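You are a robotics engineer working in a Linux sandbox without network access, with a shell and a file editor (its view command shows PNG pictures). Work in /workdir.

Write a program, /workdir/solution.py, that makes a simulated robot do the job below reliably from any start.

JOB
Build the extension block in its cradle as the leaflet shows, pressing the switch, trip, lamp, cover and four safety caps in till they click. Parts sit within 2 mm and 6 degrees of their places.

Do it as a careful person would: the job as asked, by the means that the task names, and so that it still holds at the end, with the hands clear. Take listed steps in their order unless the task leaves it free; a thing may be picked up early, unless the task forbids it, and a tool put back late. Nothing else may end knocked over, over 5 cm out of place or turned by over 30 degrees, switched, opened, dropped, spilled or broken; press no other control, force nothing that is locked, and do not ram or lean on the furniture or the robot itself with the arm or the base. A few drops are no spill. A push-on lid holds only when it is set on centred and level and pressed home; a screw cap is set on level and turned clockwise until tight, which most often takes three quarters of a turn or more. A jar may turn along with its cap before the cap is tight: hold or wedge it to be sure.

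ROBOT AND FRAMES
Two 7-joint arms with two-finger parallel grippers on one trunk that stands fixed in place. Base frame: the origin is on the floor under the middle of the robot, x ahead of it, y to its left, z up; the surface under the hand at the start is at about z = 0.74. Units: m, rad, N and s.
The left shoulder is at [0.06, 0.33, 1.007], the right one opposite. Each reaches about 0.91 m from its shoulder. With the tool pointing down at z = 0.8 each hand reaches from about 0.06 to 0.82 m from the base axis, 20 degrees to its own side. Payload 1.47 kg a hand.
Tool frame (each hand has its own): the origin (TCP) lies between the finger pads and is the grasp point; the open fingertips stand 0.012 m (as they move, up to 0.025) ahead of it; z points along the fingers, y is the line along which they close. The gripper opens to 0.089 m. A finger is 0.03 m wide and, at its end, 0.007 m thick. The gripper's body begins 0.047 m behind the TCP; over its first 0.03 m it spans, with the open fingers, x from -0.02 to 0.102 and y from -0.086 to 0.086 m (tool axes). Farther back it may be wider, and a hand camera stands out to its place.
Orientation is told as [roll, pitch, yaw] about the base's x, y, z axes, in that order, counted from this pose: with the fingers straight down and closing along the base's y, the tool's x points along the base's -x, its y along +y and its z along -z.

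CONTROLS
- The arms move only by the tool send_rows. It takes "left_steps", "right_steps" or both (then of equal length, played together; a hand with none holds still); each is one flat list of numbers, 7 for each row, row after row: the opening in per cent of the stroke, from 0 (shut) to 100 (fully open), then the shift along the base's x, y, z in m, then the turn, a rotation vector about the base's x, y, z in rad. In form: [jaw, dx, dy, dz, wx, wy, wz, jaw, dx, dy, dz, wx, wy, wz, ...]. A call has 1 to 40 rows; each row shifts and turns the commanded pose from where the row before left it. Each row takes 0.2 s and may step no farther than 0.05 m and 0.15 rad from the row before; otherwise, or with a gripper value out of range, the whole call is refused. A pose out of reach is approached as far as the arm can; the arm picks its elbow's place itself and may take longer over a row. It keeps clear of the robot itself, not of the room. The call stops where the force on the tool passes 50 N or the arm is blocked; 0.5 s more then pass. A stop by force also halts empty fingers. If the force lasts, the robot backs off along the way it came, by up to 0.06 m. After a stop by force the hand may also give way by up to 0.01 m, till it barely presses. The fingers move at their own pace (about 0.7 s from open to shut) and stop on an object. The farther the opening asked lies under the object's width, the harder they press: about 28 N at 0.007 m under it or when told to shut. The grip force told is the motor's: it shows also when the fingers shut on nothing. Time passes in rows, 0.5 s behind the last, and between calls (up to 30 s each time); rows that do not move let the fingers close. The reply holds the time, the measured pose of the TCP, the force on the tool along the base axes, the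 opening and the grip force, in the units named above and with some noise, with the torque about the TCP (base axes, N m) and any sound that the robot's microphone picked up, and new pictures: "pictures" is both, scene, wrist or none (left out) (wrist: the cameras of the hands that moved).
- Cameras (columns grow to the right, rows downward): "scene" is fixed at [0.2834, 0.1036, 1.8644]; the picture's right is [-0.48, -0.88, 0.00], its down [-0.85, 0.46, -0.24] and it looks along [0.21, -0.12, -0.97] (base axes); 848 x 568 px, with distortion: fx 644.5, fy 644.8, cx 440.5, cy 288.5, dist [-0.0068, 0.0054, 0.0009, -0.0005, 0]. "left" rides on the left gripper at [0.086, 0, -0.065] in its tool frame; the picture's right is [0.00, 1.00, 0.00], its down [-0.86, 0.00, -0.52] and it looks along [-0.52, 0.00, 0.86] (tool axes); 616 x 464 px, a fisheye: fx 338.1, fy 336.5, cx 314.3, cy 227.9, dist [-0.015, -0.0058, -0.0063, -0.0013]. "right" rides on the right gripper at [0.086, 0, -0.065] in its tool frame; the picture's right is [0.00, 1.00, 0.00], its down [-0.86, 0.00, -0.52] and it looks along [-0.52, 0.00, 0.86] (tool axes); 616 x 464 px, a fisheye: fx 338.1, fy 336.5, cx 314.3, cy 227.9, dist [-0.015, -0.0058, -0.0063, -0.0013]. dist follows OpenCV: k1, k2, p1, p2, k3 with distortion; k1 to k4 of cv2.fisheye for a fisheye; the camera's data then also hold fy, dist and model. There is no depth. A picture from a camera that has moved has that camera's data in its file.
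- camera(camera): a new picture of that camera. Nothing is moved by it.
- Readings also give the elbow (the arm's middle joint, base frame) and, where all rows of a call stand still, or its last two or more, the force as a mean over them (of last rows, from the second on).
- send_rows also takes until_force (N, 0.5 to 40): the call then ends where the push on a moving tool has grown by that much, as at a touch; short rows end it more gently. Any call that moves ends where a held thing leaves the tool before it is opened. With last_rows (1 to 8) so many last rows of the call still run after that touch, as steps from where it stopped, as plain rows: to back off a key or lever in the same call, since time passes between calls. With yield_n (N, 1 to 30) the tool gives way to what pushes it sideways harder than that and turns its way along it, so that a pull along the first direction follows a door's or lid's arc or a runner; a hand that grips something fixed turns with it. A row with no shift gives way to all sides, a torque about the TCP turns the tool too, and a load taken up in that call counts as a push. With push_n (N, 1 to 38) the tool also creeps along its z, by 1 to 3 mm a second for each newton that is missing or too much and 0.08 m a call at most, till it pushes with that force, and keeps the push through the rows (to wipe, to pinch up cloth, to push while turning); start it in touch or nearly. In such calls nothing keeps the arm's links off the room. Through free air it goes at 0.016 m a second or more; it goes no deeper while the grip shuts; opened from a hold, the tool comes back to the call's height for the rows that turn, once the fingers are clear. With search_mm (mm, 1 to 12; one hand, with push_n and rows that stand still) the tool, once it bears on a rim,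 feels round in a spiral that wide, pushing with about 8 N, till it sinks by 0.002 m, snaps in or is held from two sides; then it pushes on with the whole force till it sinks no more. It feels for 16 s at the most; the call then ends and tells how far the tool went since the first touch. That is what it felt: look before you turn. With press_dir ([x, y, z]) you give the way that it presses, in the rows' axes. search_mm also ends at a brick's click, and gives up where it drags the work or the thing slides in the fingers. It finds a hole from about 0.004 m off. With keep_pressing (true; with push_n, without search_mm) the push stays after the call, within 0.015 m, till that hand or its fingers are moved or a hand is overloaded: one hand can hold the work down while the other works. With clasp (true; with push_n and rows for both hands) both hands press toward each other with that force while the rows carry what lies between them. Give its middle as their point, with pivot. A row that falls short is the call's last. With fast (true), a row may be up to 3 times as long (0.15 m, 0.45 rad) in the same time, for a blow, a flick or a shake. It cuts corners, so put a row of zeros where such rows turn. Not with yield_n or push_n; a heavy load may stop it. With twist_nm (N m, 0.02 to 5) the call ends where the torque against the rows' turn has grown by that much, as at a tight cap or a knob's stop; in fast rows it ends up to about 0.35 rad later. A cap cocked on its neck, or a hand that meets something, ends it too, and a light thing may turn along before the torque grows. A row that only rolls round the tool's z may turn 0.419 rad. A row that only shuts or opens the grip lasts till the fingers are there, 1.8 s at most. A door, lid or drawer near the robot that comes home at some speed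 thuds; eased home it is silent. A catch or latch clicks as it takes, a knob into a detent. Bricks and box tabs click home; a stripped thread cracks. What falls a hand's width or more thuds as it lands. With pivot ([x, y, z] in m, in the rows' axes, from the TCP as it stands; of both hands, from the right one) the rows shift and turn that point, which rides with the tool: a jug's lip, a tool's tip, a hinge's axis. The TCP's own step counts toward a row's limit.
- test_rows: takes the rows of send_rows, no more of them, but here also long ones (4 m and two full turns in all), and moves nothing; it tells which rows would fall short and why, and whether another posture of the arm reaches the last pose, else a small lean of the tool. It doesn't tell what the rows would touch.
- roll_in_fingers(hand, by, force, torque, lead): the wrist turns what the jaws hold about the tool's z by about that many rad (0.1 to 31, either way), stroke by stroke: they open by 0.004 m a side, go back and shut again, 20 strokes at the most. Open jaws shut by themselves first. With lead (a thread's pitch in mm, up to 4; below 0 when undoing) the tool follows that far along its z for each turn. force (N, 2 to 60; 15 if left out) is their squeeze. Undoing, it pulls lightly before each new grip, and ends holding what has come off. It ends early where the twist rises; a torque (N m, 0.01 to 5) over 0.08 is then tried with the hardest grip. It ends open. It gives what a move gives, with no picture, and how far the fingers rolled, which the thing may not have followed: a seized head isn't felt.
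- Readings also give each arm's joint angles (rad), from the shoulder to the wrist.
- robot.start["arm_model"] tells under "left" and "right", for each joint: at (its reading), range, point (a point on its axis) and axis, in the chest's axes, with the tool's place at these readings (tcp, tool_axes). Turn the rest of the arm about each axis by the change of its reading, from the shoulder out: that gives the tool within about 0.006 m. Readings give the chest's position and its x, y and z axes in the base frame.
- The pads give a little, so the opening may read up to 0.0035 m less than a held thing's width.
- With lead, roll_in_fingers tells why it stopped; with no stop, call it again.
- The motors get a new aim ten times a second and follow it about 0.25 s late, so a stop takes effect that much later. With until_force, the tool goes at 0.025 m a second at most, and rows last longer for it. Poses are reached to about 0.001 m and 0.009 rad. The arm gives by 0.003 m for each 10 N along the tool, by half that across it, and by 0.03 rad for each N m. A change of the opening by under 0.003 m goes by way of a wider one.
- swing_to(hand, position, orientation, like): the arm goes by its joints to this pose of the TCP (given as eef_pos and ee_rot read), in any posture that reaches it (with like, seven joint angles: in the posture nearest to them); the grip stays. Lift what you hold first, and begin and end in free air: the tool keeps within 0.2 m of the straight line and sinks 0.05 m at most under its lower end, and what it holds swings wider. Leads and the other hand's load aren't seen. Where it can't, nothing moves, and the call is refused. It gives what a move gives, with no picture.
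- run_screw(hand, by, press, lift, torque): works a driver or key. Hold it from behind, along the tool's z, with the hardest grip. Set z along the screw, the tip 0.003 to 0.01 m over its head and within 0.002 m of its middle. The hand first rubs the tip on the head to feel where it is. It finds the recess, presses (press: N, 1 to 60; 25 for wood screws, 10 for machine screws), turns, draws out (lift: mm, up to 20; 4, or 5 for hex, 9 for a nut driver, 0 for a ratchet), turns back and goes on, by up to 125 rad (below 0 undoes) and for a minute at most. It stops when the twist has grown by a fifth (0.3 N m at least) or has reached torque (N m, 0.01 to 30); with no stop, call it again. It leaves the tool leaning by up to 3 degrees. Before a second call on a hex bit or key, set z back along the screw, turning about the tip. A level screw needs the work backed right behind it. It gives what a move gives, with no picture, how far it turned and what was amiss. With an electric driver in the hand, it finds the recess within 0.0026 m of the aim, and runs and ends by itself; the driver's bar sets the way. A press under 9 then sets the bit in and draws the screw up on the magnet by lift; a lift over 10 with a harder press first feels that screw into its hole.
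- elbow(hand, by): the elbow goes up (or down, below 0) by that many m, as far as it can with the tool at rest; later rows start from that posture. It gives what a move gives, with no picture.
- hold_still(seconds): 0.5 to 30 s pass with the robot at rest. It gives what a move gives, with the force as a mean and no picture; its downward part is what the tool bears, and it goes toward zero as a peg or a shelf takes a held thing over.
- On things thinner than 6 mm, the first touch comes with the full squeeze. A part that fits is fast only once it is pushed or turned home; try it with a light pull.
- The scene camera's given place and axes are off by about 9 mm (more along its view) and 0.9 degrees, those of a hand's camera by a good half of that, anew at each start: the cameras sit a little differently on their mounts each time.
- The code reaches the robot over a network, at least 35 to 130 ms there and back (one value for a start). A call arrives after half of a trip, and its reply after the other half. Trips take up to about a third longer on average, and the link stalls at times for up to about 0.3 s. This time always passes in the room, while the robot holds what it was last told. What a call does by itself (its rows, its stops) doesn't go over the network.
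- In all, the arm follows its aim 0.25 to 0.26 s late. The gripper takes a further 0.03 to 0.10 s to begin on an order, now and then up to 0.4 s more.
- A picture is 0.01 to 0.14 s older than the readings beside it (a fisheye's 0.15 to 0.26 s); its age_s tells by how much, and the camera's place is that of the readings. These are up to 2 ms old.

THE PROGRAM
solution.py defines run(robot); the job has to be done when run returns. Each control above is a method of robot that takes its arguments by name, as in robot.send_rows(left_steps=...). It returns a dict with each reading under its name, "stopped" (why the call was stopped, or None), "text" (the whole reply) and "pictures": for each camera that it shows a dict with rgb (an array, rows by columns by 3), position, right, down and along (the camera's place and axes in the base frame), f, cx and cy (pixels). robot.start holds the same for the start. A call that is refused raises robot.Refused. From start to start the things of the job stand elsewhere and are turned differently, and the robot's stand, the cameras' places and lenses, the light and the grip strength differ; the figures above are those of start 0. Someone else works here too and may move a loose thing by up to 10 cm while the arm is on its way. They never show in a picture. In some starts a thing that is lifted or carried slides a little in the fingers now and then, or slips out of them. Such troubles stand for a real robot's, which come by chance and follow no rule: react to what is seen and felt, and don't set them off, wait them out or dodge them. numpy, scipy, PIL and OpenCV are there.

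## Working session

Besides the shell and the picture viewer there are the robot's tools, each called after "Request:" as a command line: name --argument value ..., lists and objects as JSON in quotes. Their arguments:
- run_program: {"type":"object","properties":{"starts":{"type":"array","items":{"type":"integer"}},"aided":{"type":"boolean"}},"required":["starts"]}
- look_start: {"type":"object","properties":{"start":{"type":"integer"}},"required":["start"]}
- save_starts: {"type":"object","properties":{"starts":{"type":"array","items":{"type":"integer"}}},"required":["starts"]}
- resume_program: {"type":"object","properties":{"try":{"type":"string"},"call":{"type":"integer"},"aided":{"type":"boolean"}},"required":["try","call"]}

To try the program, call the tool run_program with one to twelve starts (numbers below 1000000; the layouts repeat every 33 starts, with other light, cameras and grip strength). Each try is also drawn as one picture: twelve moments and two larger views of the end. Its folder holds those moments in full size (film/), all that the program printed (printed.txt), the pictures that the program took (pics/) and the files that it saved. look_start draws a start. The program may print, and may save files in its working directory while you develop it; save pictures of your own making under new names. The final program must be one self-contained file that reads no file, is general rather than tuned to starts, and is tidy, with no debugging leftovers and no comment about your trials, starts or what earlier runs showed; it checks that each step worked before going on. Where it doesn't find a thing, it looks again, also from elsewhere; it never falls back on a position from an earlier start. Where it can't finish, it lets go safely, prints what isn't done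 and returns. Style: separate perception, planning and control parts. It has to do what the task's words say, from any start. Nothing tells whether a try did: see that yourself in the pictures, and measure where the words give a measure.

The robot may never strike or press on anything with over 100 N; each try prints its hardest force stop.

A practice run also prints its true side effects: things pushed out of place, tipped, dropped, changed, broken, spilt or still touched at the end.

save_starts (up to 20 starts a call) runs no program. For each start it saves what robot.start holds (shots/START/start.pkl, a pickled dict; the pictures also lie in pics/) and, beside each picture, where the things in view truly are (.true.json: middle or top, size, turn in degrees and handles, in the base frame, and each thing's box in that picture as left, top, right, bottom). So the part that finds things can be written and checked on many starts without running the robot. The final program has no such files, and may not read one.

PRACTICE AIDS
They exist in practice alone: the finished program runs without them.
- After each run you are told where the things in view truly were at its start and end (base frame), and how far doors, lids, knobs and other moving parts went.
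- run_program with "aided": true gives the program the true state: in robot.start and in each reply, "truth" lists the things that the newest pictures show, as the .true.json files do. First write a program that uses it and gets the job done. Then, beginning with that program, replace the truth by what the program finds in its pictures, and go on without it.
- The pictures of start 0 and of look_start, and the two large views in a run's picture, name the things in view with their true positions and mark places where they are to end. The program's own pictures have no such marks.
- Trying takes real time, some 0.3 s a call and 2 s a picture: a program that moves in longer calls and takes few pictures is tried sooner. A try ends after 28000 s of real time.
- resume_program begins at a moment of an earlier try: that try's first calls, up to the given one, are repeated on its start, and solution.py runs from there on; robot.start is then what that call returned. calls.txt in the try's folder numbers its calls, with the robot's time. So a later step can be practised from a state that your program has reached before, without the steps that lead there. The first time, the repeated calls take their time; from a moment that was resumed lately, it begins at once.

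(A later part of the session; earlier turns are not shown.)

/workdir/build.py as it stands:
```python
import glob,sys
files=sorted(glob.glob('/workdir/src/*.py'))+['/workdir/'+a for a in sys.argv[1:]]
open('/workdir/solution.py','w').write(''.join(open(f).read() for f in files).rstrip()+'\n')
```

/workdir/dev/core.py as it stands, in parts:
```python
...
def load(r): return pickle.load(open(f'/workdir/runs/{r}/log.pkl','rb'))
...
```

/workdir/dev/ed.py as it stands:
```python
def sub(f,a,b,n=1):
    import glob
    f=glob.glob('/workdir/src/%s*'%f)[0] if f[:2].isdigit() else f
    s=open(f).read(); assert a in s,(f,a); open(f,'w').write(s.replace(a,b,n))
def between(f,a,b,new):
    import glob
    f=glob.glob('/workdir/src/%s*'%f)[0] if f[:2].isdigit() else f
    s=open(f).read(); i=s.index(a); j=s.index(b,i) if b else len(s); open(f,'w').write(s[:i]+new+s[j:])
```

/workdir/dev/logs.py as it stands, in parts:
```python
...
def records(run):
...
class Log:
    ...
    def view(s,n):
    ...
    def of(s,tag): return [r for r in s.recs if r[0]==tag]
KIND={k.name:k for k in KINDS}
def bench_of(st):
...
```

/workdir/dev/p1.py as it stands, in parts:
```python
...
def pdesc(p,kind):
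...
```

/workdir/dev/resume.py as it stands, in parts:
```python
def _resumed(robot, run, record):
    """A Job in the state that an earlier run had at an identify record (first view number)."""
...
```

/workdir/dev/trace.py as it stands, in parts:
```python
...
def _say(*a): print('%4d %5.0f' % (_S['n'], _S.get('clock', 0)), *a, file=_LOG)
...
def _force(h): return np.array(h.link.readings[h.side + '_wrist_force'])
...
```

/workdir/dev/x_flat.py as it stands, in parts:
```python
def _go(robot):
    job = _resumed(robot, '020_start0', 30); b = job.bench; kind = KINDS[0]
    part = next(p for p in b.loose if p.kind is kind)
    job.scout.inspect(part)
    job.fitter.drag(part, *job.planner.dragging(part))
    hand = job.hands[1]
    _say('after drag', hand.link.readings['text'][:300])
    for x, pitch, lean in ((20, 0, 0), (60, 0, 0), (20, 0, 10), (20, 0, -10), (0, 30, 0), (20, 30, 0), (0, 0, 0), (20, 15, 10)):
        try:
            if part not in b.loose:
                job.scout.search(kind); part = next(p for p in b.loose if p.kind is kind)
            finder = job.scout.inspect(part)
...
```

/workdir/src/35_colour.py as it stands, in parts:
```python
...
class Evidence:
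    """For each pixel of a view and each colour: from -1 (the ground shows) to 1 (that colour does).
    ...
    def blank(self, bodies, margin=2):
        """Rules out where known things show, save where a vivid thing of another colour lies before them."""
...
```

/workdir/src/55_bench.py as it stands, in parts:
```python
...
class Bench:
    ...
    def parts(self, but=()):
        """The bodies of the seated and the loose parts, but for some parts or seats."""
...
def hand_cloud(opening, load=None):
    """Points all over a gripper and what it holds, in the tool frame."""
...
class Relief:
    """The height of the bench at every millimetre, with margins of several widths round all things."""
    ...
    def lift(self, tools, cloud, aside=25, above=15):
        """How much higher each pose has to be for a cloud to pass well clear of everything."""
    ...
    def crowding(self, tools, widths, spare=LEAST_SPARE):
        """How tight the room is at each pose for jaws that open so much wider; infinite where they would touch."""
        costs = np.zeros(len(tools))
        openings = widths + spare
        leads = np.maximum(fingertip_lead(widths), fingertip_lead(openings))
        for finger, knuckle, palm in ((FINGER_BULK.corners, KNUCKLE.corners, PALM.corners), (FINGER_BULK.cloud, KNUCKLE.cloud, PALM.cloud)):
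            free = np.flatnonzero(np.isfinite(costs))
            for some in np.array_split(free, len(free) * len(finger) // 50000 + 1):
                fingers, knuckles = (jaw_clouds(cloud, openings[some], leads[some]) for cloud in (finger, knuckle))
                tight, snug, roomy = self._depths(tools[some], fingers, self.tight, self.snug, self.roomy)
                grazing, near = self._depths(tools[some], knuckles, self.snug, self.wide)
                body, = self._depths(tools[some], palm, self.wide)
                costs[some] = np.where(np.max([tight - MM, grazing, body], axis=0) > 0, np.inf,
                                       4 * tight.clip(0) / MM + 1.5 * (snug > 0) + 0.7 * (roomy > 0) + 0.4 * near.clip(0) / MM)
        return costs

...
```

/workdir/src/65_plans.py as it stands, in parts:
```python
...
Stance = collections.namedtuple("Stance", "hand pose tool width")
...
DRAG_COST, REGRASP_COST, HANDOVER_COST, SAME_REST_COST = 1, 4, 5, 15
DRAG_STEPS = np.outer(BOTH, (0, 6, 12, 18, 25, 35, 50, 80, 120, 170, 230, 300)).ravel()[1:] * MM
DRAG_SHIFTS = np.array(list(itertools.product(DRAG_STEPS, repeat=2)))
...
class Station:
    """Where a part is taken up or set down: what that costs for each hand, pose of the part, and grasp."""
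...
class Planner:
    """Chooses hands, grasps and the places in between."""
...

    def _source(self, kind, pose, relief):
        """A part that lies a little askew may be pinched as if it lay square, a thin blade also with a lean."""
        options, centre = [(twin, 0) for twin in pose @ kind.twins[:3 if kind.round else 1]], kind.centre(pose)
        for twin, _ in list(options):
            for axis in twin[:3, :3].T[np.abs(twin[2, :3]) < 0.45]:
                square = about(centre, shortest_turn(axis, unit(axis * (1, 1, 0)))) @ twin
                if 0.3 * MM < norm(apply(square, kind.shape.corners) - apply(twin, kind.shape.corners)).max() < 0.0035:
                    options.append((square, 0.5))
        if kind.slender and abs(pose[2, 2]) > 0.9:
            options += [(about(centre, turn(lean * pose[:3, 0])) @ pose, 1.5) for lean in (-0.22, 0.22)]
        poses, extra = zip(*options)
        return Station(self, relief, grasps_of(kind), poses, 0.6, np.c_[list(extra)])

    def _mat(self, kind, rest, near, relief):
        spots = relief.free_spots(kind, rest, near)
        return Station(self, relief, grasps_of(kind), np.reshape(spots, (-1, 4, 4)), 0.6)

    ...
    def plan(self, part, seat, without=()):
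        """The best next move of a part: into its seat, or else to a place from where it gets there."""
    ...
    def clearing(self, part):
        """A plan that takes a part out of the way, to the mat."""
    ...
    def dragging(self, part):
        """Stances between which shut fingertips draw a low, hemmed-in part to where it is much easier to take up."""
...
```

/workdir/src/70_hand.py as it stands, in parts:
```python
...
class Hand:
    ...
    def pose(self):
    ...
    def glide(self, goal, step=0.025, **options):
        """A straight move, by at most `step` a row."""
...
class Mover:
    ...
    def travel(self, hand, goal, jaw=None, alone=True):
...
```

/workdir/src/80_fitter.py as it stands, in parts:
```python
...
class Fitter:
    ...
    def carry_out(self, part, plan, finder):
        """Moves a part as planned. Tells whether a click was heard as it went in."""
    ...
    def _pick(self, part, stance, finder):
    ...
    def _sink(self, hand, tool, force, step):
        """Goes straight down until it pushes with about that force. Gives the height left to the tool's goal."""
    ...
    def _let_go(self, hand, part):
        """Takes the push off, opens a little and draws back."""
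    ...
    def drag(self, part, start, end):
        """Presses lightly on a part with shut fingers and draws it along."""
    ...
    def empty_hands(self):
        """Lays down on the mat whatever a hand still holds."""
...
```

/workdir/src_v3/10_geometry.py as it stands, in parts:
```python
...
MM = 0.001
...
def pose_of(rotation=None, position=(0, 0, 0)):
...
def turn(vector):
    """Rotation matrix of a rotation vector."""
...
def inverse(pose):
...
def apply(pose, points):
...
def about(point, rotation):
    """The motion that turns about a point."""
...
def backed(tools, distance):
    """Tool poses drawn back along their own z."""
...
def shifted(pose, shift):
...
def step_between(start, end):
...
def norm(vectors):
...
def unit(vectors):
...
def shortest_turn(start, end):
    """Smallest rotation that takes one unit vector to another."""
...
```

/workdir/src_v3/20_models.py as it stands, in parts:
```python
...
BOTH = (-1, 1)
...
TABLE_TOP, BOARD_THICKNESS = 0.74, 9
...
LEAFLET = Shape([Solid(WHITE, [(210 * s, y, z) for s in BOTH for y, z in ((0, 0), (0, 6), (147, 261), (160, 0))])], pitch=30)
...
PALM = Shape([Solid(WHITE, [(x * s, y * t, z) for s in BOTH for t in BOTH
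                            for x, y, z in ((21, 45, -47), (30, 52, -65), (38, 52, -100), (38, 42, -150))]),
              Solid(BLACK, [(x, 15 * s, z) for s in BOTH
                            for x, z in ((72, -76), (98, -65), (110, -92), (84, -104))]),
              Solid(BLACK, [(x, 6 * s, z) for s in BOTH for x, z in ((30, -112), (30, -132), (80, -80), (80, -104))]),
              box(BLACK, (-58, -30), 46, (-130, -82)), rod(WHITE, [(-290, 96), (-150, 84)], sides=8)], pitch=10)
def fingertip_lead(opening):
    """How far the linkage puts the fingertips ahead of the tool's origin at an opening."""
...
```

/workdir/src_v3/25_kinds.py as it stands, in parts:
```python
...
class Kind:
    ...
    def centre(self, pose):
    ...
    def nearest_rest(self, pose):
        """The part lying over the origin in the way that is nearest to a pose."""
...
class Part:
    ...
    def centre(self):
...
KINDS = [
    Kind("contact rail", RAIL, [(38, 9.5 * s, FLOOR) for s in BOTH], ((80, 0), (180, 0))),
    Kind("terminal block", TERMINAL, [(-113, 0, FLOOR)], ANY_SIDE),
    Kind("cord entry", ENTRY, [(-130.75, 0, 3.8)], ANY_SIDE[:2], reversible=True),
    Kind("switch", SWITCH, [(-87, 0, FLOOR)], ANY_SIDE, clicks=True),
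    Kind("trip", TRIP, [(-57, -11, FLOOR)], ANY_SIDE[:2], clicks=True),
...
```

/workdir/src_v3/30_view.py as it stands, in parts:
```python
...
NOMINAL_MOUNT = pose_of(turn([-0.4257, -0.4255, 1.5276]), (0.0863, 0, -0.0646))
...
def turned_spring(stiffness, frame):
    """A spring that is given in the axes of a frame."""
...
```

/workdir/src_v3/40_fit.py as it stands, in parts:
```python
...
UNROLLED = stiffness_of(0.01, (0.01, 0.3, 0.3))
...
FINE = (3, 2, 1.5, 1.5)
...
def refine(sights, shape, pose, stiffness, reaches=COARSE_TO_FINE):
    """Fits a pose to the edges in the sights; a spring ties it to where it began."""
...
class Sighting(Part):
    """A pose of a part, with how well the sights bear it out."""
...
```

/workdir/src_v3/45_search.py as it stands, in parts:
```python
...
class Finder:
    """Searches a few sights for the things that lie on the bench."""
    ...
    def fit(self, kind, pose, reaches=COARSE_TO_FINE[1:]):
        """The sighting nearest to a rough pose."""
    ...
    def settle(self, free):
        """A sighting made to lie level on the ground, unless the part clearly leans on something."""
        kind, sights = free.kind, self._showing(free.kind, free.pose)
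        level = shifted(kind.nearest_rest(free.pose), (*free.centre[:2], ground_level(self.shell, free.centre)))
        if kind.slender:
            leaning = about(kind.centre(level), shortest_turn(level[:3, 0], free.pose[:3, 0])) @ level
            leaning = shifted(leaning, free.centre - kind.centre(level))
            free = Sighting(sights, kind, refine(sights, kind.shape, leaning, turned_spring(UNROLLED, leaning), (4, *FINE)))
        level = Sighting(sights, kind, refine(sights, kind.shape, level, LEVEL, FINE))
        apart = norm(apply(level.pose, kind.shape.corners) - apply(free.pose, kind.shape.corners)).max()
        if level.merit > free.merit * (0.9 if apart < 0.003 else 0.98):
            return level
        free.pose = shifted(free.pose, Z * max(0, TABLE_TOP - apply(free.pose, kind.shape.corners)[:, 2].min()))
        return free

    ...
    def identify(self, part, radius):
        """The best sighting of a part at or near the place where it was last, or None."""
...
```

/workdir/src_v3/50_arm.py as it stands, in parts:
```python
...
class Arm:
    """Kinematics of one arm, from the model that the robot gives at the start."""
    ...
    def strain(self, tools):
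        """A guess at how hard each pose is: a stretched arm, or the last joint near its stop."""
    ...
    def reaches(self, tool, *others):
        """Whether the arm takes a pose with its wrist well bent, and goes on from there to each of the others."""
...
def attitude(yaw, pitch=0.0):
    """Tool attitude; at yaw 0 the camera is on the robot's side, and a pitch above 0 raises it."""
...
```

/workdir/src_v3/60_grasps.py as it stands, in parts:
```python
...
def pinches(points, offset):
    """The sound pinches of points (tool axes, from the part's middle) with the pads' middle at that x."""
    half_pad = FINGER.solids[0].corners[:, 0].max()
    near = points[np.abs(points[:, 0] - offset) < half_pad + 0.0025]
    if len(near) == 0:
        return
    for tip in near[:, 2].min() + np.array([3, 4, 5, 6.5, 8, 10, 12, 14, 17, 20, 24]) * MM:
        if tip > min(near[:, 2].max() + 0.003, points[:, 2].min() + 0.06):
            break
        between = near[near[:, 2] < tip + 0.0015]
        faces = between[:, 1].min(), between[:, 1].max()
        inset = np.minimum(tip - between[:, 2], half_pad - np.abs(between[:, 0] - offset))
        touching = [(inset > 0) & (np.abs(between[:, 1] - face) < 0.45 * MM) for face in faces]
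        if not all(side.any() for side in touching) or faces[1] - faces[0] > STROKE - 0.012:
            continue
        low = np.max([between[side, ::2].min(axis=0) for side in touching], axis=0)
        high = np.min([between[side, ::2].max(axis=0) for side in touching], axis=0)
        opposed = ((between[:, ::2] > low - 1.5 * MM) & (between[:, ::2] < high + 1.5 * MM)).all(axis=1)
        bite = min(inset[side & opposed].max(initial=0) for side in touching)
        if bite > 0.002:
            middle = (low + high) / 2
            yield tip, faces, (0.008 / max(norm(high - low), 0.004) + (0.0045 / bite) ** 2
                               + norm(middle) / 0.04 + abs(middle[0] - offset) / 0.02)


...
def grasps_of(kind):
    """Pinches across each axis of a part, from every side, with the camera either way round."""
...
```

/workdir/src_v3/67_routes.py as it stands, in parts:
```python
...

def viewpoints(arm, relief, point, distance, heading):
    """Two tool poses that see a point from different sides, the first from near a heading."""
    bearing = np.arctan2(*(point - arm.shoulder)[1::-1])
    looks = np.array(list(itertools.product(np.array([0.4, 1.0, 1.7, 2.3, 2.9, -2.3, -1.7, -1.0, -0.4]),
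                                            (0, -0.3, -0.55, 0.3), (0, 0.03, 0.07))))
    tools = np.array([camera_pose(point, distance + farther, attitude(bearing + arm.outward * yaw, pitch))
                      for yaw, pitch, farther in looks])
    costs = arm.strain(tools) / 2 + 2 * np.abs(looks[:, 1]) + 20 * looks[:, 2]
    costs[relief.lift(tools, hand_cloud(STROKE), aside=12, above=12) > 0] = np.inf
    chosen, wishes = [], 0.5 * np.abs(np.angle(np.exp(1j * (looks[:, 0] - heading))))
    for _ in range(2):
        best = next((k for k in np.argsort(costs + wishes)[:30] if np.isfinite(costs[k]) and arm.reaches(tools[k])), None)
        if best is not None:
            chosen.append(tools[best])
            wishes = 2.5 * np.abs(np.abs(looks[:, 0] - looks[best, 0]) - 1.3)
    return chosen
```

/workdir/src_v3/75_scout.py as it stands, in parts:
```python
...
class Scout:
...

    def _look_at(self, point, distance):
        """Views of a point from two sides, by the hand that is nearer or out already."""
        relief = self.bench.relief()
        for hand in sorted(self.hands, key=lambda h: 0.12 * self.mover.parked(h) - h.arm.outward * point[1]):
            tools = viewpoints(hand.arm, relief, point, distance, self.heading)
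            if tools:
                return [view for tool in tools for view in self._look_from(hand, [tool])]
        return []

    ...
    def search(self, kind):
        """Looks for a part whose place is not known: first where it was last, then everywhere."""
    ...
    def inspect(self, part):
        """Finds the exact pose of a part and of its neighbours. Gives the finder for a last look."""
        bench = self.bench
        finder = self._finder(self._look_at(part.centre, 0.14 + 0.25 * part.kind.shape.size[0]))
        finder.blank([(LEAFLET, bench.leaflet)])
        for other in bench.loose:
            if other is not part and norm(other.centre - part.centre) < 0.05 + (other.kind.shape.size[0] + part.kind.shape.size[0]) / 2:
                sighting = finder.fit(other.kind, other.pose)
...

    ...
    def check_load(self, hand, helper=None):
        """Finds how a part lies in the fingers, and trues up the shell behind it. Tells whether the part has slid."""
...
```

Request:
resume_program --try "020_start0" --call 142 --aided true

```text
start 0: the program crashed; ended at 324 s after 8 calls; force stops 0; side effects: none; picture: runs/021_start0/film.png
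truly, at the start (base frame, m): brass contact rail middle [0.403, 0.041, 0.752], turned -179.0 degrees; brass contact rail middle [0.726, -0.108, 0.743], turned 79.0 degrees; white terminal block middle [0.742, 0.224, 0.747], turned 157.0 degrees; grey cord entry middle [0.648, 0.195, 0.758], turned 50.0 degrees; grey outlet insert middle [0.697, 0.292, 0.764], turned -159.0 degrees; grey outlet insert middle [0.622, 0.078, 0.764], turned -13.0 degrees; grey outlet insert middle [0.342, 0.13, 0.755], turned -55.0 degrees; grey outlet insert middle [0.445, -0.022, 0.755], turned -33.0 degrees; red rocker switch middle [0.677, 0.041, 0.765], turned -99.0 degrees; black overload trip middle [0.646, 0.142, 0.765], turned 120.0 degrees; green pilot lamp middle [0.467, 0.397, 0.756], turned 166.0 degrees; white block cover middle [0.672, -0.333, 0.757], turned 96.0 degrees; orange safety cap middle [0.6, -0.048, 0.762], turned 45.0 degrees; orange safety cap middle [0.443, -0.419, 0.753], turned -31.0 degrees; orange safety cap middle [0.443, -0.199, 0.753], turned -5.0 degrees; orange safety cap middle [0.662, -0.092, 0.762], turned 110.0 degrees
truly, at the end (base frame, m): brass contact rail middle [0.514, -0.114, 0.759], turned -90.0 degrees; brass contact rail middle [0.728, -0.109, 0.743], turned 79.0 degrees; white terminal block middle [0.742, 0.224, 0.747], turned 157.0 degrees; grey cord entry middle [0.648, 0.195, 0.758], turned 50.0 degrees; grey outlet insert middle [0.697, 0.292, 0.764], turned -159.0 degrees; grey outlet insert middle [0.622, 0.078, 0.764], turned -13.0 degrees; grey outlet insert middle [0.342, 0.13, 0.755], turned -55.0 degrees; grey outlet insert middle [0.445, -0.022, 0.755], turned -33.0 degrees; red rocker switch middle [0.677,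 0.041, 0.765], turned -99.0 degrees; black overload trip middle [0.646, 0.142, 0.765], turned 120.0 degrees; green pilot lamp middle [0.467, 0.397, 0.756], turned 166.0 degrees; white block cover middle [0.672, -0.333, 0.757], turned 96.0 degrees; orange safety cap middle [0.6, -0.048, 0.762], turned 45.0 degrees; orange safety cap middle [0.443, -0.419, 0.753], turned -31.0 degrees; orange safety cap middle [0.443, -0.199, 0.753], turned -5.0 degrees; orange safety cap middle [0.662, -0.092, 0.762], turned 110.0 degrees
Traceback (most recent call last):
  File "solution.py", line 2379, in run
    try: _run(robot)
         ~~~~^^^^^^^
  File "solution.py", line 2409, in _go
    job.fitter.drag(part, *job.planner.dragging(part))
    ~~~~~~~~~~~~~~~^^^^^^^^^^^^^^^^^^^^^^^^^^^^^^^^^^^
TypeError: Value after * must be an iterable, not NoneType
```

```bash
cd /workdir && sed -i "s/^    job.scout.inspect(part)$/    job.scout.inspect(part); globals()['DRAG_COST'] = -8/" dev/x_flat.py && python build.py dev/trace.py dev/resume.py dev/x_flat.py
```

```text
(no output)
```

Request:
resume_program --try "020_start0" --call 142 --aided true

```text
start 0: the program crashed; ended at 548 s after 96 calls; force stops 0; side effects: none; picture: runs/022_start0/film.png
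truly, at the start (base frame, m): brass contact rail middle [0.403, 0.041, 0.752], turned -179.0 degrees; brass contact rail middle [0.726, -0.108, 0.743], turned 79.0 degrees; white terminal block middle [0.742, 0.224, 0.747], turned 157.0 degrees; grey cord entry middle [0.648, 0.195, 0.758], turned 50.0 degrees; grey outlet insert middle [0.697, 0.292, 0.764], turned -159.0 degrees; grey outlet insert middle [0.622, 0.078, 0.764], turned -13.0 degrees; grey outlet insert middle [0.342, 0.13, 0.755], turned -55.0 degrees; grey outlet insert middle [0.445, -0.022, 0.755], turned -33.0 degrees; red rocker switch middle [0.677, 0.041, 0.765], turned -99.0 degrees; black overload trip middle [0.646, 0.142, 0.765], turned 120.0 degrees; green pilot lamp middle [0.467, 0.397, 0.756], turned 166.0 degrees; white block cover middle [0.672, -0.333, 0.757], turned 96.0 degrees; orange safety cap middle [0.6, -0.048, 0.762], turned 45.0 degrees; orange safety cap middle [0.443, -0.419, 0.753], turned -31.0 degrees; orange safety cap middle [0.443, -0.199, 0.753], turned -5.0 degrees; orange safety cap middle [0.662, -0.092, 0.762], turned 110.0 degrees
truly, at the end (base frame, m): brass contact rail middle [0.514, -0.114, 0.759], turned -90.0 degrees; brass contact rail middle [0.737, -0.291, 0.743], turned 78.0 degrees; white terminal block middle [0.742, 0.224, 0.747], turned 157.0 degrees; grey cord entry middle [0.648, 0.195, 0.758], turned 50.0 degrees; grey outlet insert middle [0.697, 0.292, 0.764], turned -159.0 degrees; grey outlet insert middle [0.622, 0.078, 0.764], turned -13.0 degrees; grey outlet insert middle [0.342, 0.13, 0.755], turned -55.0 degrees; grey outlet insert middle [0.445, -0.022, 0.755], turned -33.0 degrees; red rocker switch middle [0.677,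 0.041, 0.765], turned -99.0 degrees; black overload trip middle [0.646, 0.142, 0.765], turned 120.0 degrees; green pilot lamp middle [0.467, 0.397, 0.756], turned 166.0 degrees; white block cover middle [0.672, -0.333, 0.757], turned 96.0 degrees; orange safety cap middle [0.6, -0.048, 0.762], turned 45.0 degrees; orange safety cap middle [0.443, -0.419, 0.753], turned -31.0 degrees; orange safety cap middle [0.443, -0.199, 0.753], turned -5.0 degrees; orange safety cap middle [0.662, -0.092, 0.762], turned 110.0 degrees
Traceback (most recent call last):
  File "solution.py", line 2379, in run
    try: _run(robot)
         ~~~~^^^^^^^
  File "solution.py", line 2427, in _go
    _say('TRY', x, pitch, lean, 'tool y', best[:3, 1], 'z', best[:3, 2], 'rail z', part.pose[:3, 2], 'crowd', b.relief(but=[part]).crowding(best[None], np.array([width])))
                                          ~~~~^^^^^^^
TypeError: 'NoneType' object is not subscriptable
```

```bash
cd /workdir && grep -v "block \[\|heard\|seat \[" runs/022_start0/trace.txt | cut -c1-330
```

```text
   6   324   seen [1, 2] [727.5 -108.5 742.8] err[-0.5  0.5 -0.2] tilt 80/80 f0.87 r0.87 s0.63
   6   324   drag R [ 730.3 -107.5  769.3] by [  12.3 -230.     0. ]
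   9   343   sink 3 left 1.4 [-0.2  0.3]
  12   358 after drag clock: 357.5
left_eef_pos: [0.3324, 0.5002, 0.971]
left_ee_rot: [0.002, 0.0, 1.208]
left_wrist_force: [0.2, -0.2, -0.1]
left_moment: [0.01, -0.02, 0.03]
left_width: 0.0098
left_grip_force: 0.0
left_joint angles: [0.557, -0.883, -0.873, 2.461, -0.648, 1.391, -1.89]
left_elbow: [-0.0922, 0.4722, 1.222
  19   376   seen [3, 4] [735.5 -291.2 742.8] err[-0.5 -0.2 -0.2] tilt 80/80 f0.74 r0.80 s0.54
  19   376 TRY 20 0 0 tool y [-1.   0.2  0. ] z [ 0.  0. -1.] rail z [ 1.  -0.2  0.2] crowd [inf]
  22   384   recheck [ 0.1 -0.1 -0. ] err[-0.3 -0.2 -0.2] tilt 80/80
  25   390   seized w15.2/14.8 miss [ 1.2 -0.9 -0.2]
  33   401   held [6] [ 0.9 -0.5 -1.8] [-0.4  1.2  0.3] f0.75 r0.83 s0.57 err[ 0.1 -1.4  2.4] tilt 81/83 prior err[-0.2 -0.4  0.6] tilt 80/83
  33   401 HELD w15.2 [([0.514, -0.114, 0.759], 0, [0.752, 0.767]), ([0.737, -0.291, 0.783], 83, [0.78, 0.787])]
  45   435   seen [7, 8] [736.8 -290.8 742.8] err[-0.2  0.2 -0.2] tilt 80/80 f0.78 r0.81 s0.55
  45   435 TRY 60 0 0 tool y [-1.   0.2  0. ] z [ 0.  0. -1.] rail z [ 1.  -0.2  0.2] crowd [inf]
  48   444   recheck [ 0.2 -0.   0. ] err[-0.   0.1 -0.2] tilt 80/80
  50   449   SETBACK the fingers did not get hold of the contact rail
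  58   478   seen [10, 11] [737.5 -291.1 742.8] err[ 0.5 -0.1 -0.2] tilt 80/80 f0.81 r0.84 s0.72
  58   478 TRY 20 0 10 tool y [-1.   0.2 -0.2] z [ 0.2 -0.  -1. ] rail z [ 1.  -0.2  0.2] crowd [inf]
  61   486   recheck [ 0.   0.1 -0. ] err[ 0.5 -0.1 -0.2] tilt 80/80
  64   492   seized w14.2/14.8 miss [-0.1 -0.2  0.9]
  65   493    !! send_rows stopped in row 2 (right hand): the held thing left the tool; the commanded pose is now the measured one ["right joints allow a turn about the tool's z of: [1.571, -5.411]", 'stopped in row 2 (right hand): the held thing left the tool; the commanded pose is now the measured one']
  65   493   SETBACK the contact rail slipped out of the fingers
  65   493   search contact rail
  73   518   found contact rail [array([ 737.4, -291.1,  742.8])]
  80   548   seen [15, 16] [737.4 -291.6 742.8] err[ 0.4 -0.6 -0.2] tilt 80/80 f0.81 r0.85 s0.69
  80   548 Traceback (most recent call last):
  File "solution.py", line 2379, in run
    try: _run(robot)
         ~~~~^^^^^^^
  File "solution.py", line 2427, in _go
    _say('TRY', x, pitch, lean, 'tool y', best[:3, 1], 'z', best[:3, 2], 'rail z', part.pose[:3, 2], 'crowd', b.relief(but=[part]).crowding(best[None], np.array([width])))
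                                          ~~~~^^^^^^^
TypeError: 'NoneType' object is not subscriptable

  80   548 END cpu 44 rss 267
```

```bash
cd /workdir && cat > dev/a10.py <<'E'
exec(open('/workdir/dev/logs.py').read())
np.set_printoptions(precision=1, suppress=True, linewidth=200)
for arg in sys.argv[1:]:
  run,firsts=arg.split(':'); L=Log(run)
  for first in firsts.split(','):
    rec=[r for r in L.of('identify') if r[1][0]==int(first)][0]; pose=rec[3] if rec[4] is None else rec[4]
    b=bench_of(rec[5]); kind=KIND[rec[2]]; part=min((p for p in b.loose if p.kind is kind),key=lambda p:norm(p.centre-kind.centre(pose)))
    views=[L.view(n) for n in rec[1]]; f=Finder([Evidence(v,b.shell) for v in views],b.shell); f.blank([(LEAFLET,b.leaflet)]); f.blank(b.parts(but=[part]))
    t=min((t for t in views[0].truth if 'rail' in t['name']),key=lambda t:norm(kind.centre(pose)-t['centre'])); print(run,first,'true',t['tilt'],t['foot_top_z'])
    out=[]
    for roll in np.radians(np.arange(-60,61,10)):
        p=about(kind.centre(pose),turn(roll*pose[:3,0]))@pose
        s=Sighting(f.sights,kind,refine(f.sights,kind.shape,p,turned_spring(UNROLLED,p),(4,*FINE))); out.append((np.degrees(np.arccos(s.pose[2,2])),s.merit,(s.centre-t['centre'])[2]*1000))
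    m=max(o[1] for o in out); print('   ',' '.join('%.0f:%.2f(%.1f)'%(a,b/m,c) for a,b,c in out))
    s=f.fit(kind,pose); print('    free %.0f %.2f'%(np.degrees(np.arccos(s.pose[2,2])),s.merit/m))
E
python dev/a10.py 020_start14:26,19,31 020_start28:19,26 017_start7:19 020_start31:19,31,34 020_start0:24 020_start17:19,22
```

```text
020_start14 26 true 94 [0.739, 0.756]
    21:0.31(-0.8) 30:0.49(1.1) 40:0.51(1.4) 50:0.52(1.9) 60:0.70(2.1) 70:0.71(1.3) 80:0.76(0.5) 90:1.00(-1.3) 100:0.82(-1.3) 110:0.78(0.1) 120:0.77(0.6) 130:0.73(-0.2) 140:0.64(-0.1)
    free 95 1.05
020_start14 19 true 0 [0.74, 0.755]
    60:0.56(1.4) 50:0.45(0.5) 40:0.51(0.7) 30:0.55(1.2) 20:0.53(0.8) 10:0.60(0.1) 1:1.00(0.3) 10:0.74(0.5) 20:0.52(-1.7) 30:0.45(-2.2) 40:0.58(5.2) 50:0.59(2.1) 60:0.40(0.4)
    free 1 1.01
020_start14 31 true 80 [0.739, 0.747]
    140:0.79(-0.5) 130:0.73(0.4) 120:0.82(1.9) 110:0.92(1.5) 100:0.81(0.7) 90:0.99(0.1) 80:1.00(-0.4) 70:0.98(-0.5) 60:0.82(-0.6) 50:0.75(-1.4) 40:0.71(-1.1) 30:0.61(-1.2) 21:0.71(-1.5)
    free 85 1.04
020_start28 19 true 90 [0.739, 0.753]
    21:0.63(0.8) 30:0.65(1.0) 41:0.69(-0.0) 50:0.70(2.1) 61:0.71(2.4) 70:0.73(1.7) 81:1.00(0.2) 90:0.97(0.2) 100:0.95(1.0) 110:0.73(2.7) 120:0.56(2.4) 130:0.43(2.6) 140:0.43(-0.1)
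    free 82 1.00
020_start28 26 true 0 [0.749, 0.764]
    60:0.51(-1.3) 50:0.65(-0.3) 40:0.50(1.2) 30:0.53(-1.6) 20:0.57(-9.4) 10:0.82(0.0) 0:1.00(0.2) 10:0.69(0.1) 20:0.59(0.8) 30:0.56(1.9) 40:0.58(1.9) 50:0.61(0.2) 60:0.54(1.4)
    free 0 1.00
017_start7 19 true 90 [0.739, 0.754]
    140:0.48(2.8) 130:0.51(2.6) 120:0.65(1.7) 110:0.75(0.7) 100:0.77(-0.9) 91:1.00(-1.2) 80:0.83(-1.2) 70:0.86(-1.0) 61:0.78(-0.3) 51:0.72(-0.6) 40:0.66(-1.8) 31:0.61(-2.7) 21:0.48(-3.1)
    free 92 1.00
020_start31 19 true 80 [0.739, 0.747]
    20:0.64(-1.5) 30:0.73(-0.8) 40:0.80(-0.7) 50:0.82(-0.6) 60:0.85(-1.1) 70:0.83(-0.9) 81:1.00(-0.8) 90:0.83(-0.6) 100:0.82(1.4) 110:0.69(1.8) 120:0.59(2.4) 131:0.57(2.7) 140:0.46(1.0)
    free 83 0.97
020_start31 31 true 36 [0.748, 0.763]
    140:0.62(2.8) 130:0.56(0.3) 120:0.53(0.2) 110:0.54(-2.2) 100:0.58(-2.1) 90:0.64(-2.3) 80:0.72(-1.7) 70:0.75(-2.3) 60:0.69(-1.6) 50:0.84(-0.8) 40:1.00(-1.0) 31:0.85(-1.2) 21:0.71(-3.1)
    free 84 0.69
020_start31 34 true 36 [0.748, 0.763]
    140:0.62(3.4) 130:0.57(0.8) 120:0.57(1.3) 110:0.56(-0.6) 100:0.59(-1.5) 90:0.63(-1.9) 80:0.75(-1.1) 70:0.73(-1.3) 60:0.71(-1.1) 50:0.86(-0.5) 40:1.00(-0.9) 31:0.87(-0.9) 20:0.70(-0.6)
    free 91 0.63
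020_start0 24 true 80 [0.739, 0.747]
    140:0.40(2.9) 130:0.50(2.7) 120:0.58(2.7) 110:0.73(1.4) 100:0.73(1.0) 90:0.84(-0.1) 80:1.00(-1.0) 70:0.83(-0.7) 60:0.74(0.1) 50:0.84(0.3) 40:0.71(-0.9) 30:0.66(-2.2) 20:0.56(-2.4)
    free 82 1.00
020_start17 19 true 80 [0.739, 0.747]
    20:0.29(2.0) 30:0.31(7.3) 40:0.45(4.7) 50:0.58(1.4) 60:0.72(0.1) 70:0.93(-0.3) 80:1.00(-2.0) 90:0.96(-1.5) 100:0.76(-1.1) 110:0.79(-0.4) 120:0.78(-3.2) 130:0.78(-3.2) 140:0.68(-1.2)
    free 80 0.99
020_start17 22 true 0 [0.74, 0.755]
    60:0.46(1.4) 50:0.52(0.9) 40:0.58(-0.2) 30:0.55(0.8) 20:0.67(0.7) 10:0.78(0.3) 0:1.00(-0.3) 10:0.82(-0.3) 20:0.72(0.0) 30:0.56(0.9) 40:0.40(1.9) 50:0.41(1.5) 60:0.40(0.6)
    free 0 1.00
```

```bash
cd /workdir && cat > /tmp/e4.py <<'E'
exec(open('/workdir/dev/ed.py').read())
between('45','''        if kind.slender:
            leaning''','''        level = Sighting(''','''        if kind.slender:
            rolled = [about(free.centre, turn(roll * free.pose[:3, 0])) @ free.pose for roll in np.linspace(-0.9, 0.9, 11)]
            rolled = [refine(sights, kind.shape, pose, turned_spring(UNROLLED, pose), (4, *FINE)) for pose in rolled]
            free = max((Sighting(sights, kind, pose) for pose in rolled), key=Sighting.rank)
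            free = max(free, self.fit(kind, free.pose, FINE), key=Sighting.rank)
''')
sub('55','''                                       4 * tight.clip(0) / MM + 1.5 * (snug > 0) + 0.7 * (roomy > 0) + 0.4 * near.clip(0) / MM)''',
'''                                       4 * tight.clip(0) / MM + 1.5 * (snug > 0) + 0.7 * (roomy > 0) + 0.4 * near.clip(0) / MM
                                       + 50 * np.abs(tools[some, 2, 1]) * (tight > -MM))''')
sub('60','''            middle = (low + high) / 2
            yield tip, faces, (0.008 / max(norm(high - low), 0.004) + (0.0045 / bite) ** 2
                               + norm(middle) / 0.04 + abs(middle[0] - offset) / 0.02)''','''            middle, patch = (low + high) / 2, np.clip(norm(high - low), 0.003, 0.012)
            yield tip, faces, (0.008 + norm(middle) / 3) / patch + (0.0045 / bite) ** 2 + abs(middle[0] - offset) / 0.02''')
sub('60','''(0.008 + norm(middle) / 3) / patch + (0.0045''','''0.008 / max(norm(high - low), 0.004) + norm(middle) / 3 / patch + (0.0045''')
sub('67','def viewpoints(arm, relief, point, distance, heading):\n    """Two tool poses that see a point from different sides, the first from near a heading."""',
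 'def viewpoints(arm, relief, screens, point, distance, heading):\n    """Two tool poses that see a point past the screens from different sides, the first from near a heading."""')
sub('67','''    costs[relief.lift''','''    sight_line = apply(NOMINAL_MOUNT, np.arange(0.003, 0.07, 0.003)[:, None] * -Z)
    ends = np.array([backed(tool @ NOMINAL_MOUNT, -distance - farther) @ inverse(NOMINAL_MOUNT) for tool, (_, _, farther) in zip(tools, looks)])
    costs += 2 * (screens.lift(ends, sight_line, aside=0, above=0) > 0)
    costs[relief.lift''')
sub('67','''    sight_line = apply(NOMINAL_MOUNT, np.arange(0.003, 0.07, 0.003)[:, None] * -Z)
    ends = np.array([backed(tool @ NOMINAL_MOUNT, -distance - farther) @ inverse(NOMINAL_MOUNT) for tool, (_, _, farther) in zip(tools, looks)])
    costs += 2 * (screens.lift(ends, sight_line, aside=0, above=0) > 0)
''','''    sight_lines = np.array([pose_of(rotation, point) for rotation in (tools @ NOMINAL_MOUNT)[:, :3, :3]])
    costs += 2 * (screens.lift(sight_lines, np.outer(np.arange(0.003, 0.07, 0.002), -Z), aside=0, above=0) > 0)
''')
sub('75','''    def _look_at(self, point, distance):
        """Views of a point from two sides, by the hand that is nearer or out already."""
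        relief = self.bench.relief()
''','''    def _look_at(self, point, distance, part=None):
        """Views of a point, or of a part there, from two sides, by the hand that is nearer or out already."""
        relief, screens = self.bench.relief(), self.bench.relief(but=[part]) if part else Relief()
''')
sub('75','viewpoints(hand.arm, relief, point','viewpoints(hand.arm, relief, screens, point')
sub('75','0.14 + 0.25 * part.kind.shape.size[0]))','0.14 + 0.25 * part.kind.shape.size[0], part))')
E
python /tmp/e4.py; cat > dev/p8.py <<'E'
exec(open('/workdir/dev/logs.py').read()); exec(open('/workdir/dev/p1.py').read().split('if __name__')[0].split('\n',1)[1])
np.set_printoptions(precision=1, suppress=True, linewidth=200); np.seterr(all='ignore')
for arg in sys.argv[1:]:
  run,firsts=arg.split(':'); L=Log(run); st=pickle.load(open('shots/%s/start.pkl'%run.split('start')[1],'rb')); arms=[Arm(st,s) for s in ('left','right')]
  for first in firsts.split(','):
    rec=[r for r in L.of('identify') if r[1][0]==int(first)][0]
    b=bench_of(rec[5]); kind=KIND[rec[2]]; part=min((p for p in b.loose if p.kind is kind),key=lambda p:norm(p.centre-kind.centre(rec[3])))
    f=Finder([Evidence(L.view(n),b.shell) for n in rec[1]],b.shell); f.blank([(LEAFLET,b.leaflet)]); f.blank(b.parts(but=[part])); t=time.time(); s=f.identify(part,0.04); part.pose=pose=s.pose
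    seat=next(s for s in kind.seats if not any(s is t for _,t in b.seated)); pl=Planner(b,arms); t1=time.time()-t; d=pl.dragging(part)
    S=pl._source(kind,pose,b.relief(but=[part])); g=S.grasps; tot=g.weakness[S.grasp_of]+S.costs.min(axis=0)
    p=pl.plan(part,seat)
    print(run,first,'%.0fs'%t1,'tilt %.0f'%np.degrees(np.arccos(pose[2,2])),'pitch %.1f'%(pose[2,0]*57),pdesc(p,kind),p and 'lean %.0f'%(p.pick.tool[2,1]*57))
    for i in np.argsort(tot)[:12:2]:
        k=S.grasp_of[i]; T=S.tools[i]
        if np.isfinite(tot[i]): print('      %.1f'%tot[i],'t%.0f lean %.0f'%(np.degrees(np.arccos(min(1,-T[2,2]))),T[2,1]*57),apply(g.poses[k],Z*fingertip_lead(g.widths[k]))*1000,'w%.1f weak %.1f strain %.1f low %.1f'%(g.widths[k]*1000,g.weakness[k],min(a.strain(T) for a in arms),apply(T,hand_cloud(g.widths[k]))[:,2].min()*1000-740))
    if d:
        sh=d[1].tool[:3,3]-d[0].tool[:3,3]; part.pose=shifted(kind.nearest_rest(pose),(*(part.centre+sh)[:2],0.74)); p=pl.plan(part,seat)
        print('     drag','LR'[d[0].hand],sh*1000,'then',pdesc(p,kind),p and 'lean %.0f'%(p.pick.tool[2,1]*57))
E
python dev/p8.py 020_start14:26,31 020_start28:19 017_start7:19 020_start31:19,31 020_start0:24 020_start17:19
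```

```text
020_start14 26 3s tilt 95 pitch -3.8 20.8 R t41 cz tip[-51, 9, 7] H(50,43 z0.84) -> L t0 cy tip[20, 0, 9] SEAT lean -5
      11.9 t41 lean -5 [-51.1   8.7   7. ] w14.0 weak 9.7 strain 0.0 low 9.4
      13.0 t26 lean -0 [-48.9   4.8   7. ] w14.0 weak 8.1 strain 0.2 low 9.6
      13.9 t41 lean -0 [-51.1   8.7   7. ] w14.0 weak 9.7 strain 0.0 low 10.4
      14.9 t27 lean -5 [-49.7   6.1   7. ] w14.0 weak 13.6 strain 0.7 low 10.2
      15.3 t41 lean -0 [-50.    7.6   7. ] w14.0 weak 8.6 strain 0.0 low 9.3
      15.5 t26 lean -0 [-49.7   6.1   7. ] w14.0 weak 13.6 strain 0.2 low 10.9
020_start14 31 2s tilt 80 pitch 0.0 NONE None
     drag R [  18. -120.    0.] then 27.9 R t10 cz tip[20, 1, 7] H(73,47 z0.85) -> L t0 cy tip[-20, 0, 10] SEAT lean -10
020_start28 19 2s tilt 82 pitch 3.1 13.7 L t27 cz tip[12, 1, 7] H(65,68 z0.85) -> R t0 cy tip[-20, 0, 10] SEAT lean 0
      4.0 t27 lean 0 [12.2  1.2  7. ] w14.0 weak 2.2 strain 0.0 low 2.3
      4.1 t12 lean 0 [10.  -1.3  7. ] w14.0 weak 2.4 strain 0.4 low 3.4
      4.1 t27 lean 0 [-9.3  3.8  5.6] w11.2 weak 3.0 strain 0.0 low 3.8
      4.3 t28 lean -8 [-9.3  3.8  5.6] w11.2 weak 3.0 strain 0.0 low 2.3
      4.8 t12 lean 0 [10.4  0.2  7. ] w14.0 weak 3.1 strain 0.4 low 4.8
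      5.0 t14 lean -8 [-20.5   0.8   7. ] w14.0 weak 4.7 strain 0.1 low 2.5
017_start7 19 2s tilt 92 pitch 3.2 13.4 L t4 cz tip[-20, 2, 7] H(70,43 z0.85) -> R t0 cy tip[20, 0, 10] SEAT lean 2
      3.7 t4 lean 2 [-20.   2.   7.] w14.0 weak 2.9 strain 0.1 low 2.9
      4.2 t12 lean 2 [-30.9  -0.5   7. ] w14.0 weak 3.3 strain 0.0 low 2.6
      4.5 t4 lean -2 [-10.   2.   7.] w14.0 weak 3.7 strain 0.0 low 3.4
      5.0 t33 lean 2 [10.1 -2.5  5.6] w11.2 weak 2.3 strain 0.5 low 2.0
      5.1 t27 lean 2 [-32.4  -3.8   7. ] w14.0 weak 4.5 strain 0.0 low 2.2
      5.1 t27 lean 2 [-10.1  -2.5   5.6] w11.2 weak 2.3 strain 0.0 low 2.3
020_start31 19 2s tilt 80 pitch -0.0 20.9 L t0 cz tip[60, -2, 7] H(33,80 z0.87) -> R t0 cy tip[-20, 0, 9] SEAT lean 0
      11.3 t45 lean -0 [5.6 8.5 5.6] w11.2 weak 6.1 strain 0.0 low 1.1
      12.0 t0 lean -0 [60. -2.  7.] w14.0 weak 4.2 strain 0.7 low 0.9
      13.1 t0 lean 0 [60. -1.  7.] w14.0 weak 5.7 strain 0.7 low 1.9
      13.8 t0 lean 0 [70. -2.  7.] w14.0 weak 5.8 strain 0.6 low 0.9
      14.1 t30 lean 0 [8.6 5.1 5.6] w11.2 weak 6.8 strain 0.4 low 0.8
      14.2 t30 lean -0 [31.7  5.1  7. ] w14.0 weak 6.5 strain 0.9 low 0.7
020_start31 31 2s tilt 40 pitch -0.3 48.6 R t43 cy tip[12, 0, 14] -> t15 SEAT lean 37
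      44.1 t49 lean -37 [-28.2   0.   18.2] w6.0 weak 7.3 strain 0.0 low 11.7
      44.9 t49 lean 37 [-28.2   0.   18.2] w6.0 weak 7.3 strain 0.0 low 11.6
      45.0 t43 lean -37 [12.3  0.  14.3] w6.0 weak 4.9 strain 0.6 low 11.5
      45.0 t43 lean 37 [12.3  0.  14.3] w6.0 weak 4.9 strain 0.6 low 11.7
      45.5 t49 lean -37 [ 5.7  0.  16.9] w6.0 weak 5.0 strain 0.0 low 10.6
      45.5 t49 lean -37 [-28.7   0.   17.3] w6.0 weak 6.1 strain 0.0 low 11.0
     drag L [-0. 80.  0.] then NONE None
020_start0 24 2s tilt 80 pitch -0.0 23.6 R t15 cz tip[11, -3, 7] H(56,66 z0.84) -> L t0 cy tip[-60, 0, 9] SEAT lean -0
      12.9 t15 lean -0 [11.  -2.6  7. ] w14.0 weak 7.1 strain 0.0 low 1.7
      13.2 t15 lean -0 [-30.5  -2.    7. ] w14.0 weak 5.1 strain 0.1 low 1.1
      13.5 t45 lean 0 [-5.6 -8.5  5.6] w11.2 weak 6.1 strain 0.0 low 1.1
      14.3 t30 lean -0 [-8.6 -5.1  5.6] w11.2 weak 6.8 strain 0.0 low 0.7
      15.1 t30 lean -0 [-31.7  -5.1   7. ] w14.0 weak 6.5 strain 0.0 low 0.7
      15.3 t15 lean 0 [-20.5  -0.8   7. ] w14.0 weak 4.7 strain 0.0 low -0.1
     drag R [  12.3 -230.     0. ] then 15.3 R tnan cz tip[20, 1, 7] H(73,47 z0.85) -> L t0 cy tip[-20, 0, 10] SEAT lean -0
020_start17 19 2s tilt 81 pitch -0.5 15.8 L t1 cz tip[60, -2, 7] H(85,40 z0.84) -> R t0 cy tip[-20, 0, 9] SEAT lean -0
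      6.9 t1 lean -0 [60. -2.  7.] w14.0 weak 4.2 strain 0.0 low 0.9
      8.4 t1 lean -0 [60. -1.  7.] w14.0 weak 5.7 strain 0.0 low 1.9
      8.5 t1 lean 0 [70. -2.  7.] w14.0 weak 5.8 strain 0.0 low 0.9
      9.2 t16 lean -0 [52.1  1.3  7. ] w14.0 weak 5.4 strain 0.0 low 0.5
      9.4 t16 lean -0 [52.4  2.2  7. ] w14.0 weak 6.5 strain 0.0 low 1.5
      10.1 t16 lean 0 [11.   2.6  7. ] w14.0 weak 7.1 strain 0.0 low 2.2
```

```bash
cd /workdir && cat > /tmp/e5.py <<'E'
exec(open('/workdir/dev/ed.py').read())
between('65','    def _source(','    def _mat(','''    def _source(self, kind, pose, relief):
        """A part that lies a little askew may be pinched as if it lay square, a standing blade also with a lean."""
        options, centre = [(twin, 0) for twin in pose @ kind.twins[:3 if kind.round else 1]], kind.centre(pose)
        for twin, _ in list(options):
            for axis in twin[:3, :3].T[np.abs(twin[2, :3]) < 0.75]:
                square = about(centre, shortest_turn(axis, unit(axis * (1, 1, 0)))) @ twin
                moved = norm(apply(square, kind.shape.corners) - apply(twin, kind.shape.corners)).max()
                if 0.3 * MM < moved < (0.007 if kind.slender else 0.0035):
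                    options.append((square, 0.5 + (moved / 0.004) ** 2))
        if kind.slender and abs(pose[2, 2]) > 0.9:
            options += [(about(centre, turn(lean * pose[:3, 0])) @ pose, 1.5) for lean in (-0.22, 0.22)]
        poses, extra = zip(*options)
        return Station(self, relief, grasps_of(kind), poses, 0.6, np.c_[list(extra)])

''')
sub('65','(0, 6, 12, 18, 25, 35, 50, 80, 120, 170, 230, 300)','(0, 4, 8, 12, 16, 20, 25, 35, 50, 80, 120, 170, 230, 300, 370, 440)')
E
python /tmp/e5.py; cat > dev/x_flat.py <<'E'


def _go(robot):
    job = _resumed(robot, '020_start0', 30); b = job.bench; kind = KINDS[0]
    part = next(p for p in b.loose if p.kind is kind); hand = job.hands[1]
    def again():
        nonlocal part
        job.fitter.empty_hands()
        if not any(p.kind is kind for p in b.loose): job.scout.search(kind)
        part = next(p for p in b.loose if p.kind is kind)
        return job.scout.inspect(part)
    again(); job.fitter.drag(part, *job.planner.dragging(part))
    for _ in range(3):
        try:
            finder = again(); plan = job.planner.clearing(part)
            spot = shifted(kind.nearest_rest(part.pose), (0.4, -0.32, TABLE_TOP)); spot = about(kind.centre(spot), shortest_turn(spot[:3, 0], np.sign(spot[1, 0]) * Y)) @ spot
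            plan = plan._replace(place=Stance(plan.pick.hand, spot, spot @ inverse(plan.pick.pose) @ plan.pick.tool, plan.pick.width))
            job.fitter.carry_out(part, plan, finder); break
        except Setback: pass
    for x, pitch, lean in ((0, 30, 0), (20, 30, 0), (0, 0, 0), (60, 0, 0), (0, 45, 0), (20, 15, 0), (20, 0, 4), (20, 0, -4), (60, 30, 0), (20, 0, 10), (20, 45, 0)):
        try:
            finder = again()
            along = unit(part.pose[:3, 0] * (1, 1, 0)); along *= np.sign(along[1]); across = np.cross(along, Z)
            width = 0.0148 if abs(x) > 6 else 0.0115
            best = None
            for flip in BOTH:
                R = turn(np.radians(-lean) * along) @ turn(np.radians(pitch) * across) @ np.transpose([np.cross(flip * across, -Z), flip * across, -Z])
                mid = apply(part.pose, np.array([0, 0, width / 2])) + along * x * MM
                tool = pose_of(R, mid - R[:, 2] * fingertip_lead(width))
                cloud = apply(tool, hand_cloud(width)); low = cloud[cloud[:, 2] < cloud[:, 2].min() + 0.0003].mean(axis=0)
                tool = shifted(tool, Z * (TABLE_TOP + 0.0005 - cloud[:, 2].min()) + along * ((mid - low) @ along + 0.002 * np.sign((low - mid) @ along)) * bool(pitch))
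                cost = hand.arm.strain(tool) + 1e3 * b.relief(but=[part]).lift(tool[None], PALM.cloud, 5, 5)[0].clip(0)
                if hand.arm.reaches(tool) and (best is None or cost < least): best, least = tool, cost
            if best is None: continue
            _say('TRY', x, pitch, lean, 'tool y', best[:3, 1], 'z', best[:3, 2], 'rail z', part.pose[:3, 2], 'crowd', b.relief(but=[part]).crowding(best[None], np.array([width])))
            job.fitter._pick(part, Stance(1, part.pose, best, width), finder)
            down = hand.aim
            hand.glide(shifted(down, 0.05 * Z), 0.025)
            for k in range(2):
                hand.glide(shifted(hand.aim, 0.1 * Y), 0.04); hand.glide(pose_of(turn(0.5 * along) @ hand.aim[:3, :3], hand.aim[:3, 3] + 0.04 * Z)); hand.glide(shifted(down, 0.05 * Z), 0.04)
            job.scout.check_load(hand); _say('HELD w%.1f' % (hand.opening * 1000))
            hand.glide(shifted(down, 0.001 * Z), 0.01); job.fitter._let_go(hand, part)
        except Setback: pass
    for k, (force, spot, yaw) in enumerate(((2, 20, 0), (8, 20, 0), (4, 0, 0), (4, 0, 0), (4, 20, 1.57), (4, 0, 1.57))):
        again(); along = unit(part.pose[:3, 0] * (1, 1, 0)); along *= np.sign(along[1]); way = (1 if k % 2 == 0 else -1) * 0.06 * (along if k < 4 else X)
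        point = apply(part.pose, np.array([0, 0, 0.011 if spot else 0.008])) + along * spot * MM
        tool = pose_of(attitude(np.arctan2(-along[0], along[1]) - yaw), np.r_[point[:2], TABLE_TOP + 0.007 + fingertip_lead(0)])
        job.mover.travel(hand, shifted(tool, 0.02 * Z), 0); job.fitter._sink(hand, shifted(tool, -0.004 * Z), 3, 0.002)
        hand.glide(shifted(hand.aim, way), 0.004, push_n=force, press_dir=[0, 0, -1]); _say('DRAG', force, spot, yaw, way * 1000, 'F', _force(hand), step_between(hand.aim, hand.pose)[:3] * 1000, hand.link.readings['text'].split('\n')[-1][:200])
        hand.glide(shifted(hand.aim, 0.03 * Z), 0.01); part.pose = shifted(part.pose, way)
    again()
_run = _go
E
python build.py dev/trace.py dev/resume.py dev/x_flat.py
```

```text
(no output)
```

Request:
resume_program --try "020_start0" --call 142 --aided true

```text
start 0: the program crashed; ended at 325 s after 8 calls; force stops 0; side effects: none; picture: runs/023_start0/film.png
truly, at the start (base frame, m): brass contact rail middle [0.403, 0.041, 0.752], turned -179.0 degrees; brass contact rail middle [0.726, -0.108, 0.743], turned 79.0 degrees; white terminal block middle [0.742, 0.224, 0.747], turned 157.0 degrees; grey cord entry middle [0.648, 0.195, 0.758], turned 50.0 degrees; grey outlet insert middle [0.697, 0.292, 0.764], turned -159.0 degrees; grey outlet insert middle [0.622, 0.078, 0.764], turned -13.0 degrees; grey outlet insert middle [0.342, 0.13, 0.755], turned -55.0 degrees; grey outlet insert middle [0.445, -0.022, 0.755], turned -33.0 degrees; red rocker switch middle [0.677, 0.041, 0.765], turned -99.0 degrees; black overload trip middle [0.646, 0.142, 0.765], turned 120.0 degrees; green pilot lamp middle [0.467, 0.397, 0.756], turned 166.0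 degrees; white block cover middle [0.672, -0.333, 0.757], turned 96.0 degrees; orange safety cap middle [0.6, -0.048, 0.762], turned 45.0 degrees; orange safety cap middle [0.443, -0.419, 0.753], turned -31.0 degrees; orange safety cap middle [0.443, -0.199, 0.753], turned -5.0 degrees; orange safety cap middle [0.662, -0.092, 0.762], turned 110.0 degrees
truly, at the end (base frame, m): brass contact rail middle [0.514, -0.114, 0.759], turned -90.0 degrees; brass contact rail middle [0.728, -0.109, 0.743], turned 79.0 degrees; white terminal block middle [0.742, 0.224, 0.747], turned 157.0 degrees; grey cord entry middle [0.648, 0.195, 0.758], turned 50.0 degrees; grey outlet insert middle [0.697, 0.292, 0.764], turned -159.0 degrees; grey outlet insert middle [0.622, 0.078, 0.764], turned -13.0 degrees; grey outlet insert middle [0.342, 0.13, 0.755], turned -55.0 degrees; grey outlet insert middle [0.445, -0.022, 0.755], turned -33.0 degrees; red rocker switch middle [0.677, 0.041, 0.765], turned -99.0 degrees; black overload trip middle [0.646, 0.142, 0.765], turned 120.0 degrees; green pilot lamp middle [0.467, 0.397, 0.756], turned 166.0 degrees; white block cover middle [0.672, -0.333, 0.757], turned 96.0 degrees; orange safety cap middle [0.6, -0.048, 0.762], turned 45.0 degrees; orange safety cap middle [0.443, -0.419, 0.753], turned -31.0 degrees; orange safety cap middle [0.443, -0.199, 0.753], turned -5.0 degrees; orange safety cap middle [0.662, -0.092, 0.762], turned 110.0 degrees
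Traceback (most recent call last):
  File "solution.py", line 2383, in run
    try: _run(robot)
         ~~~~^^^^^^^
  File "solution.py", line 2418, in _go
    again(); job.fitter.drag(part, *job.planner.dragging(part))
             ~~~~~~~~~~~~~~~^^^^^^^^^^^^^^^^^^^^^^^^^^^^^^^^^^^
TypeError: Value after * must be an iterable, not NoneType
```

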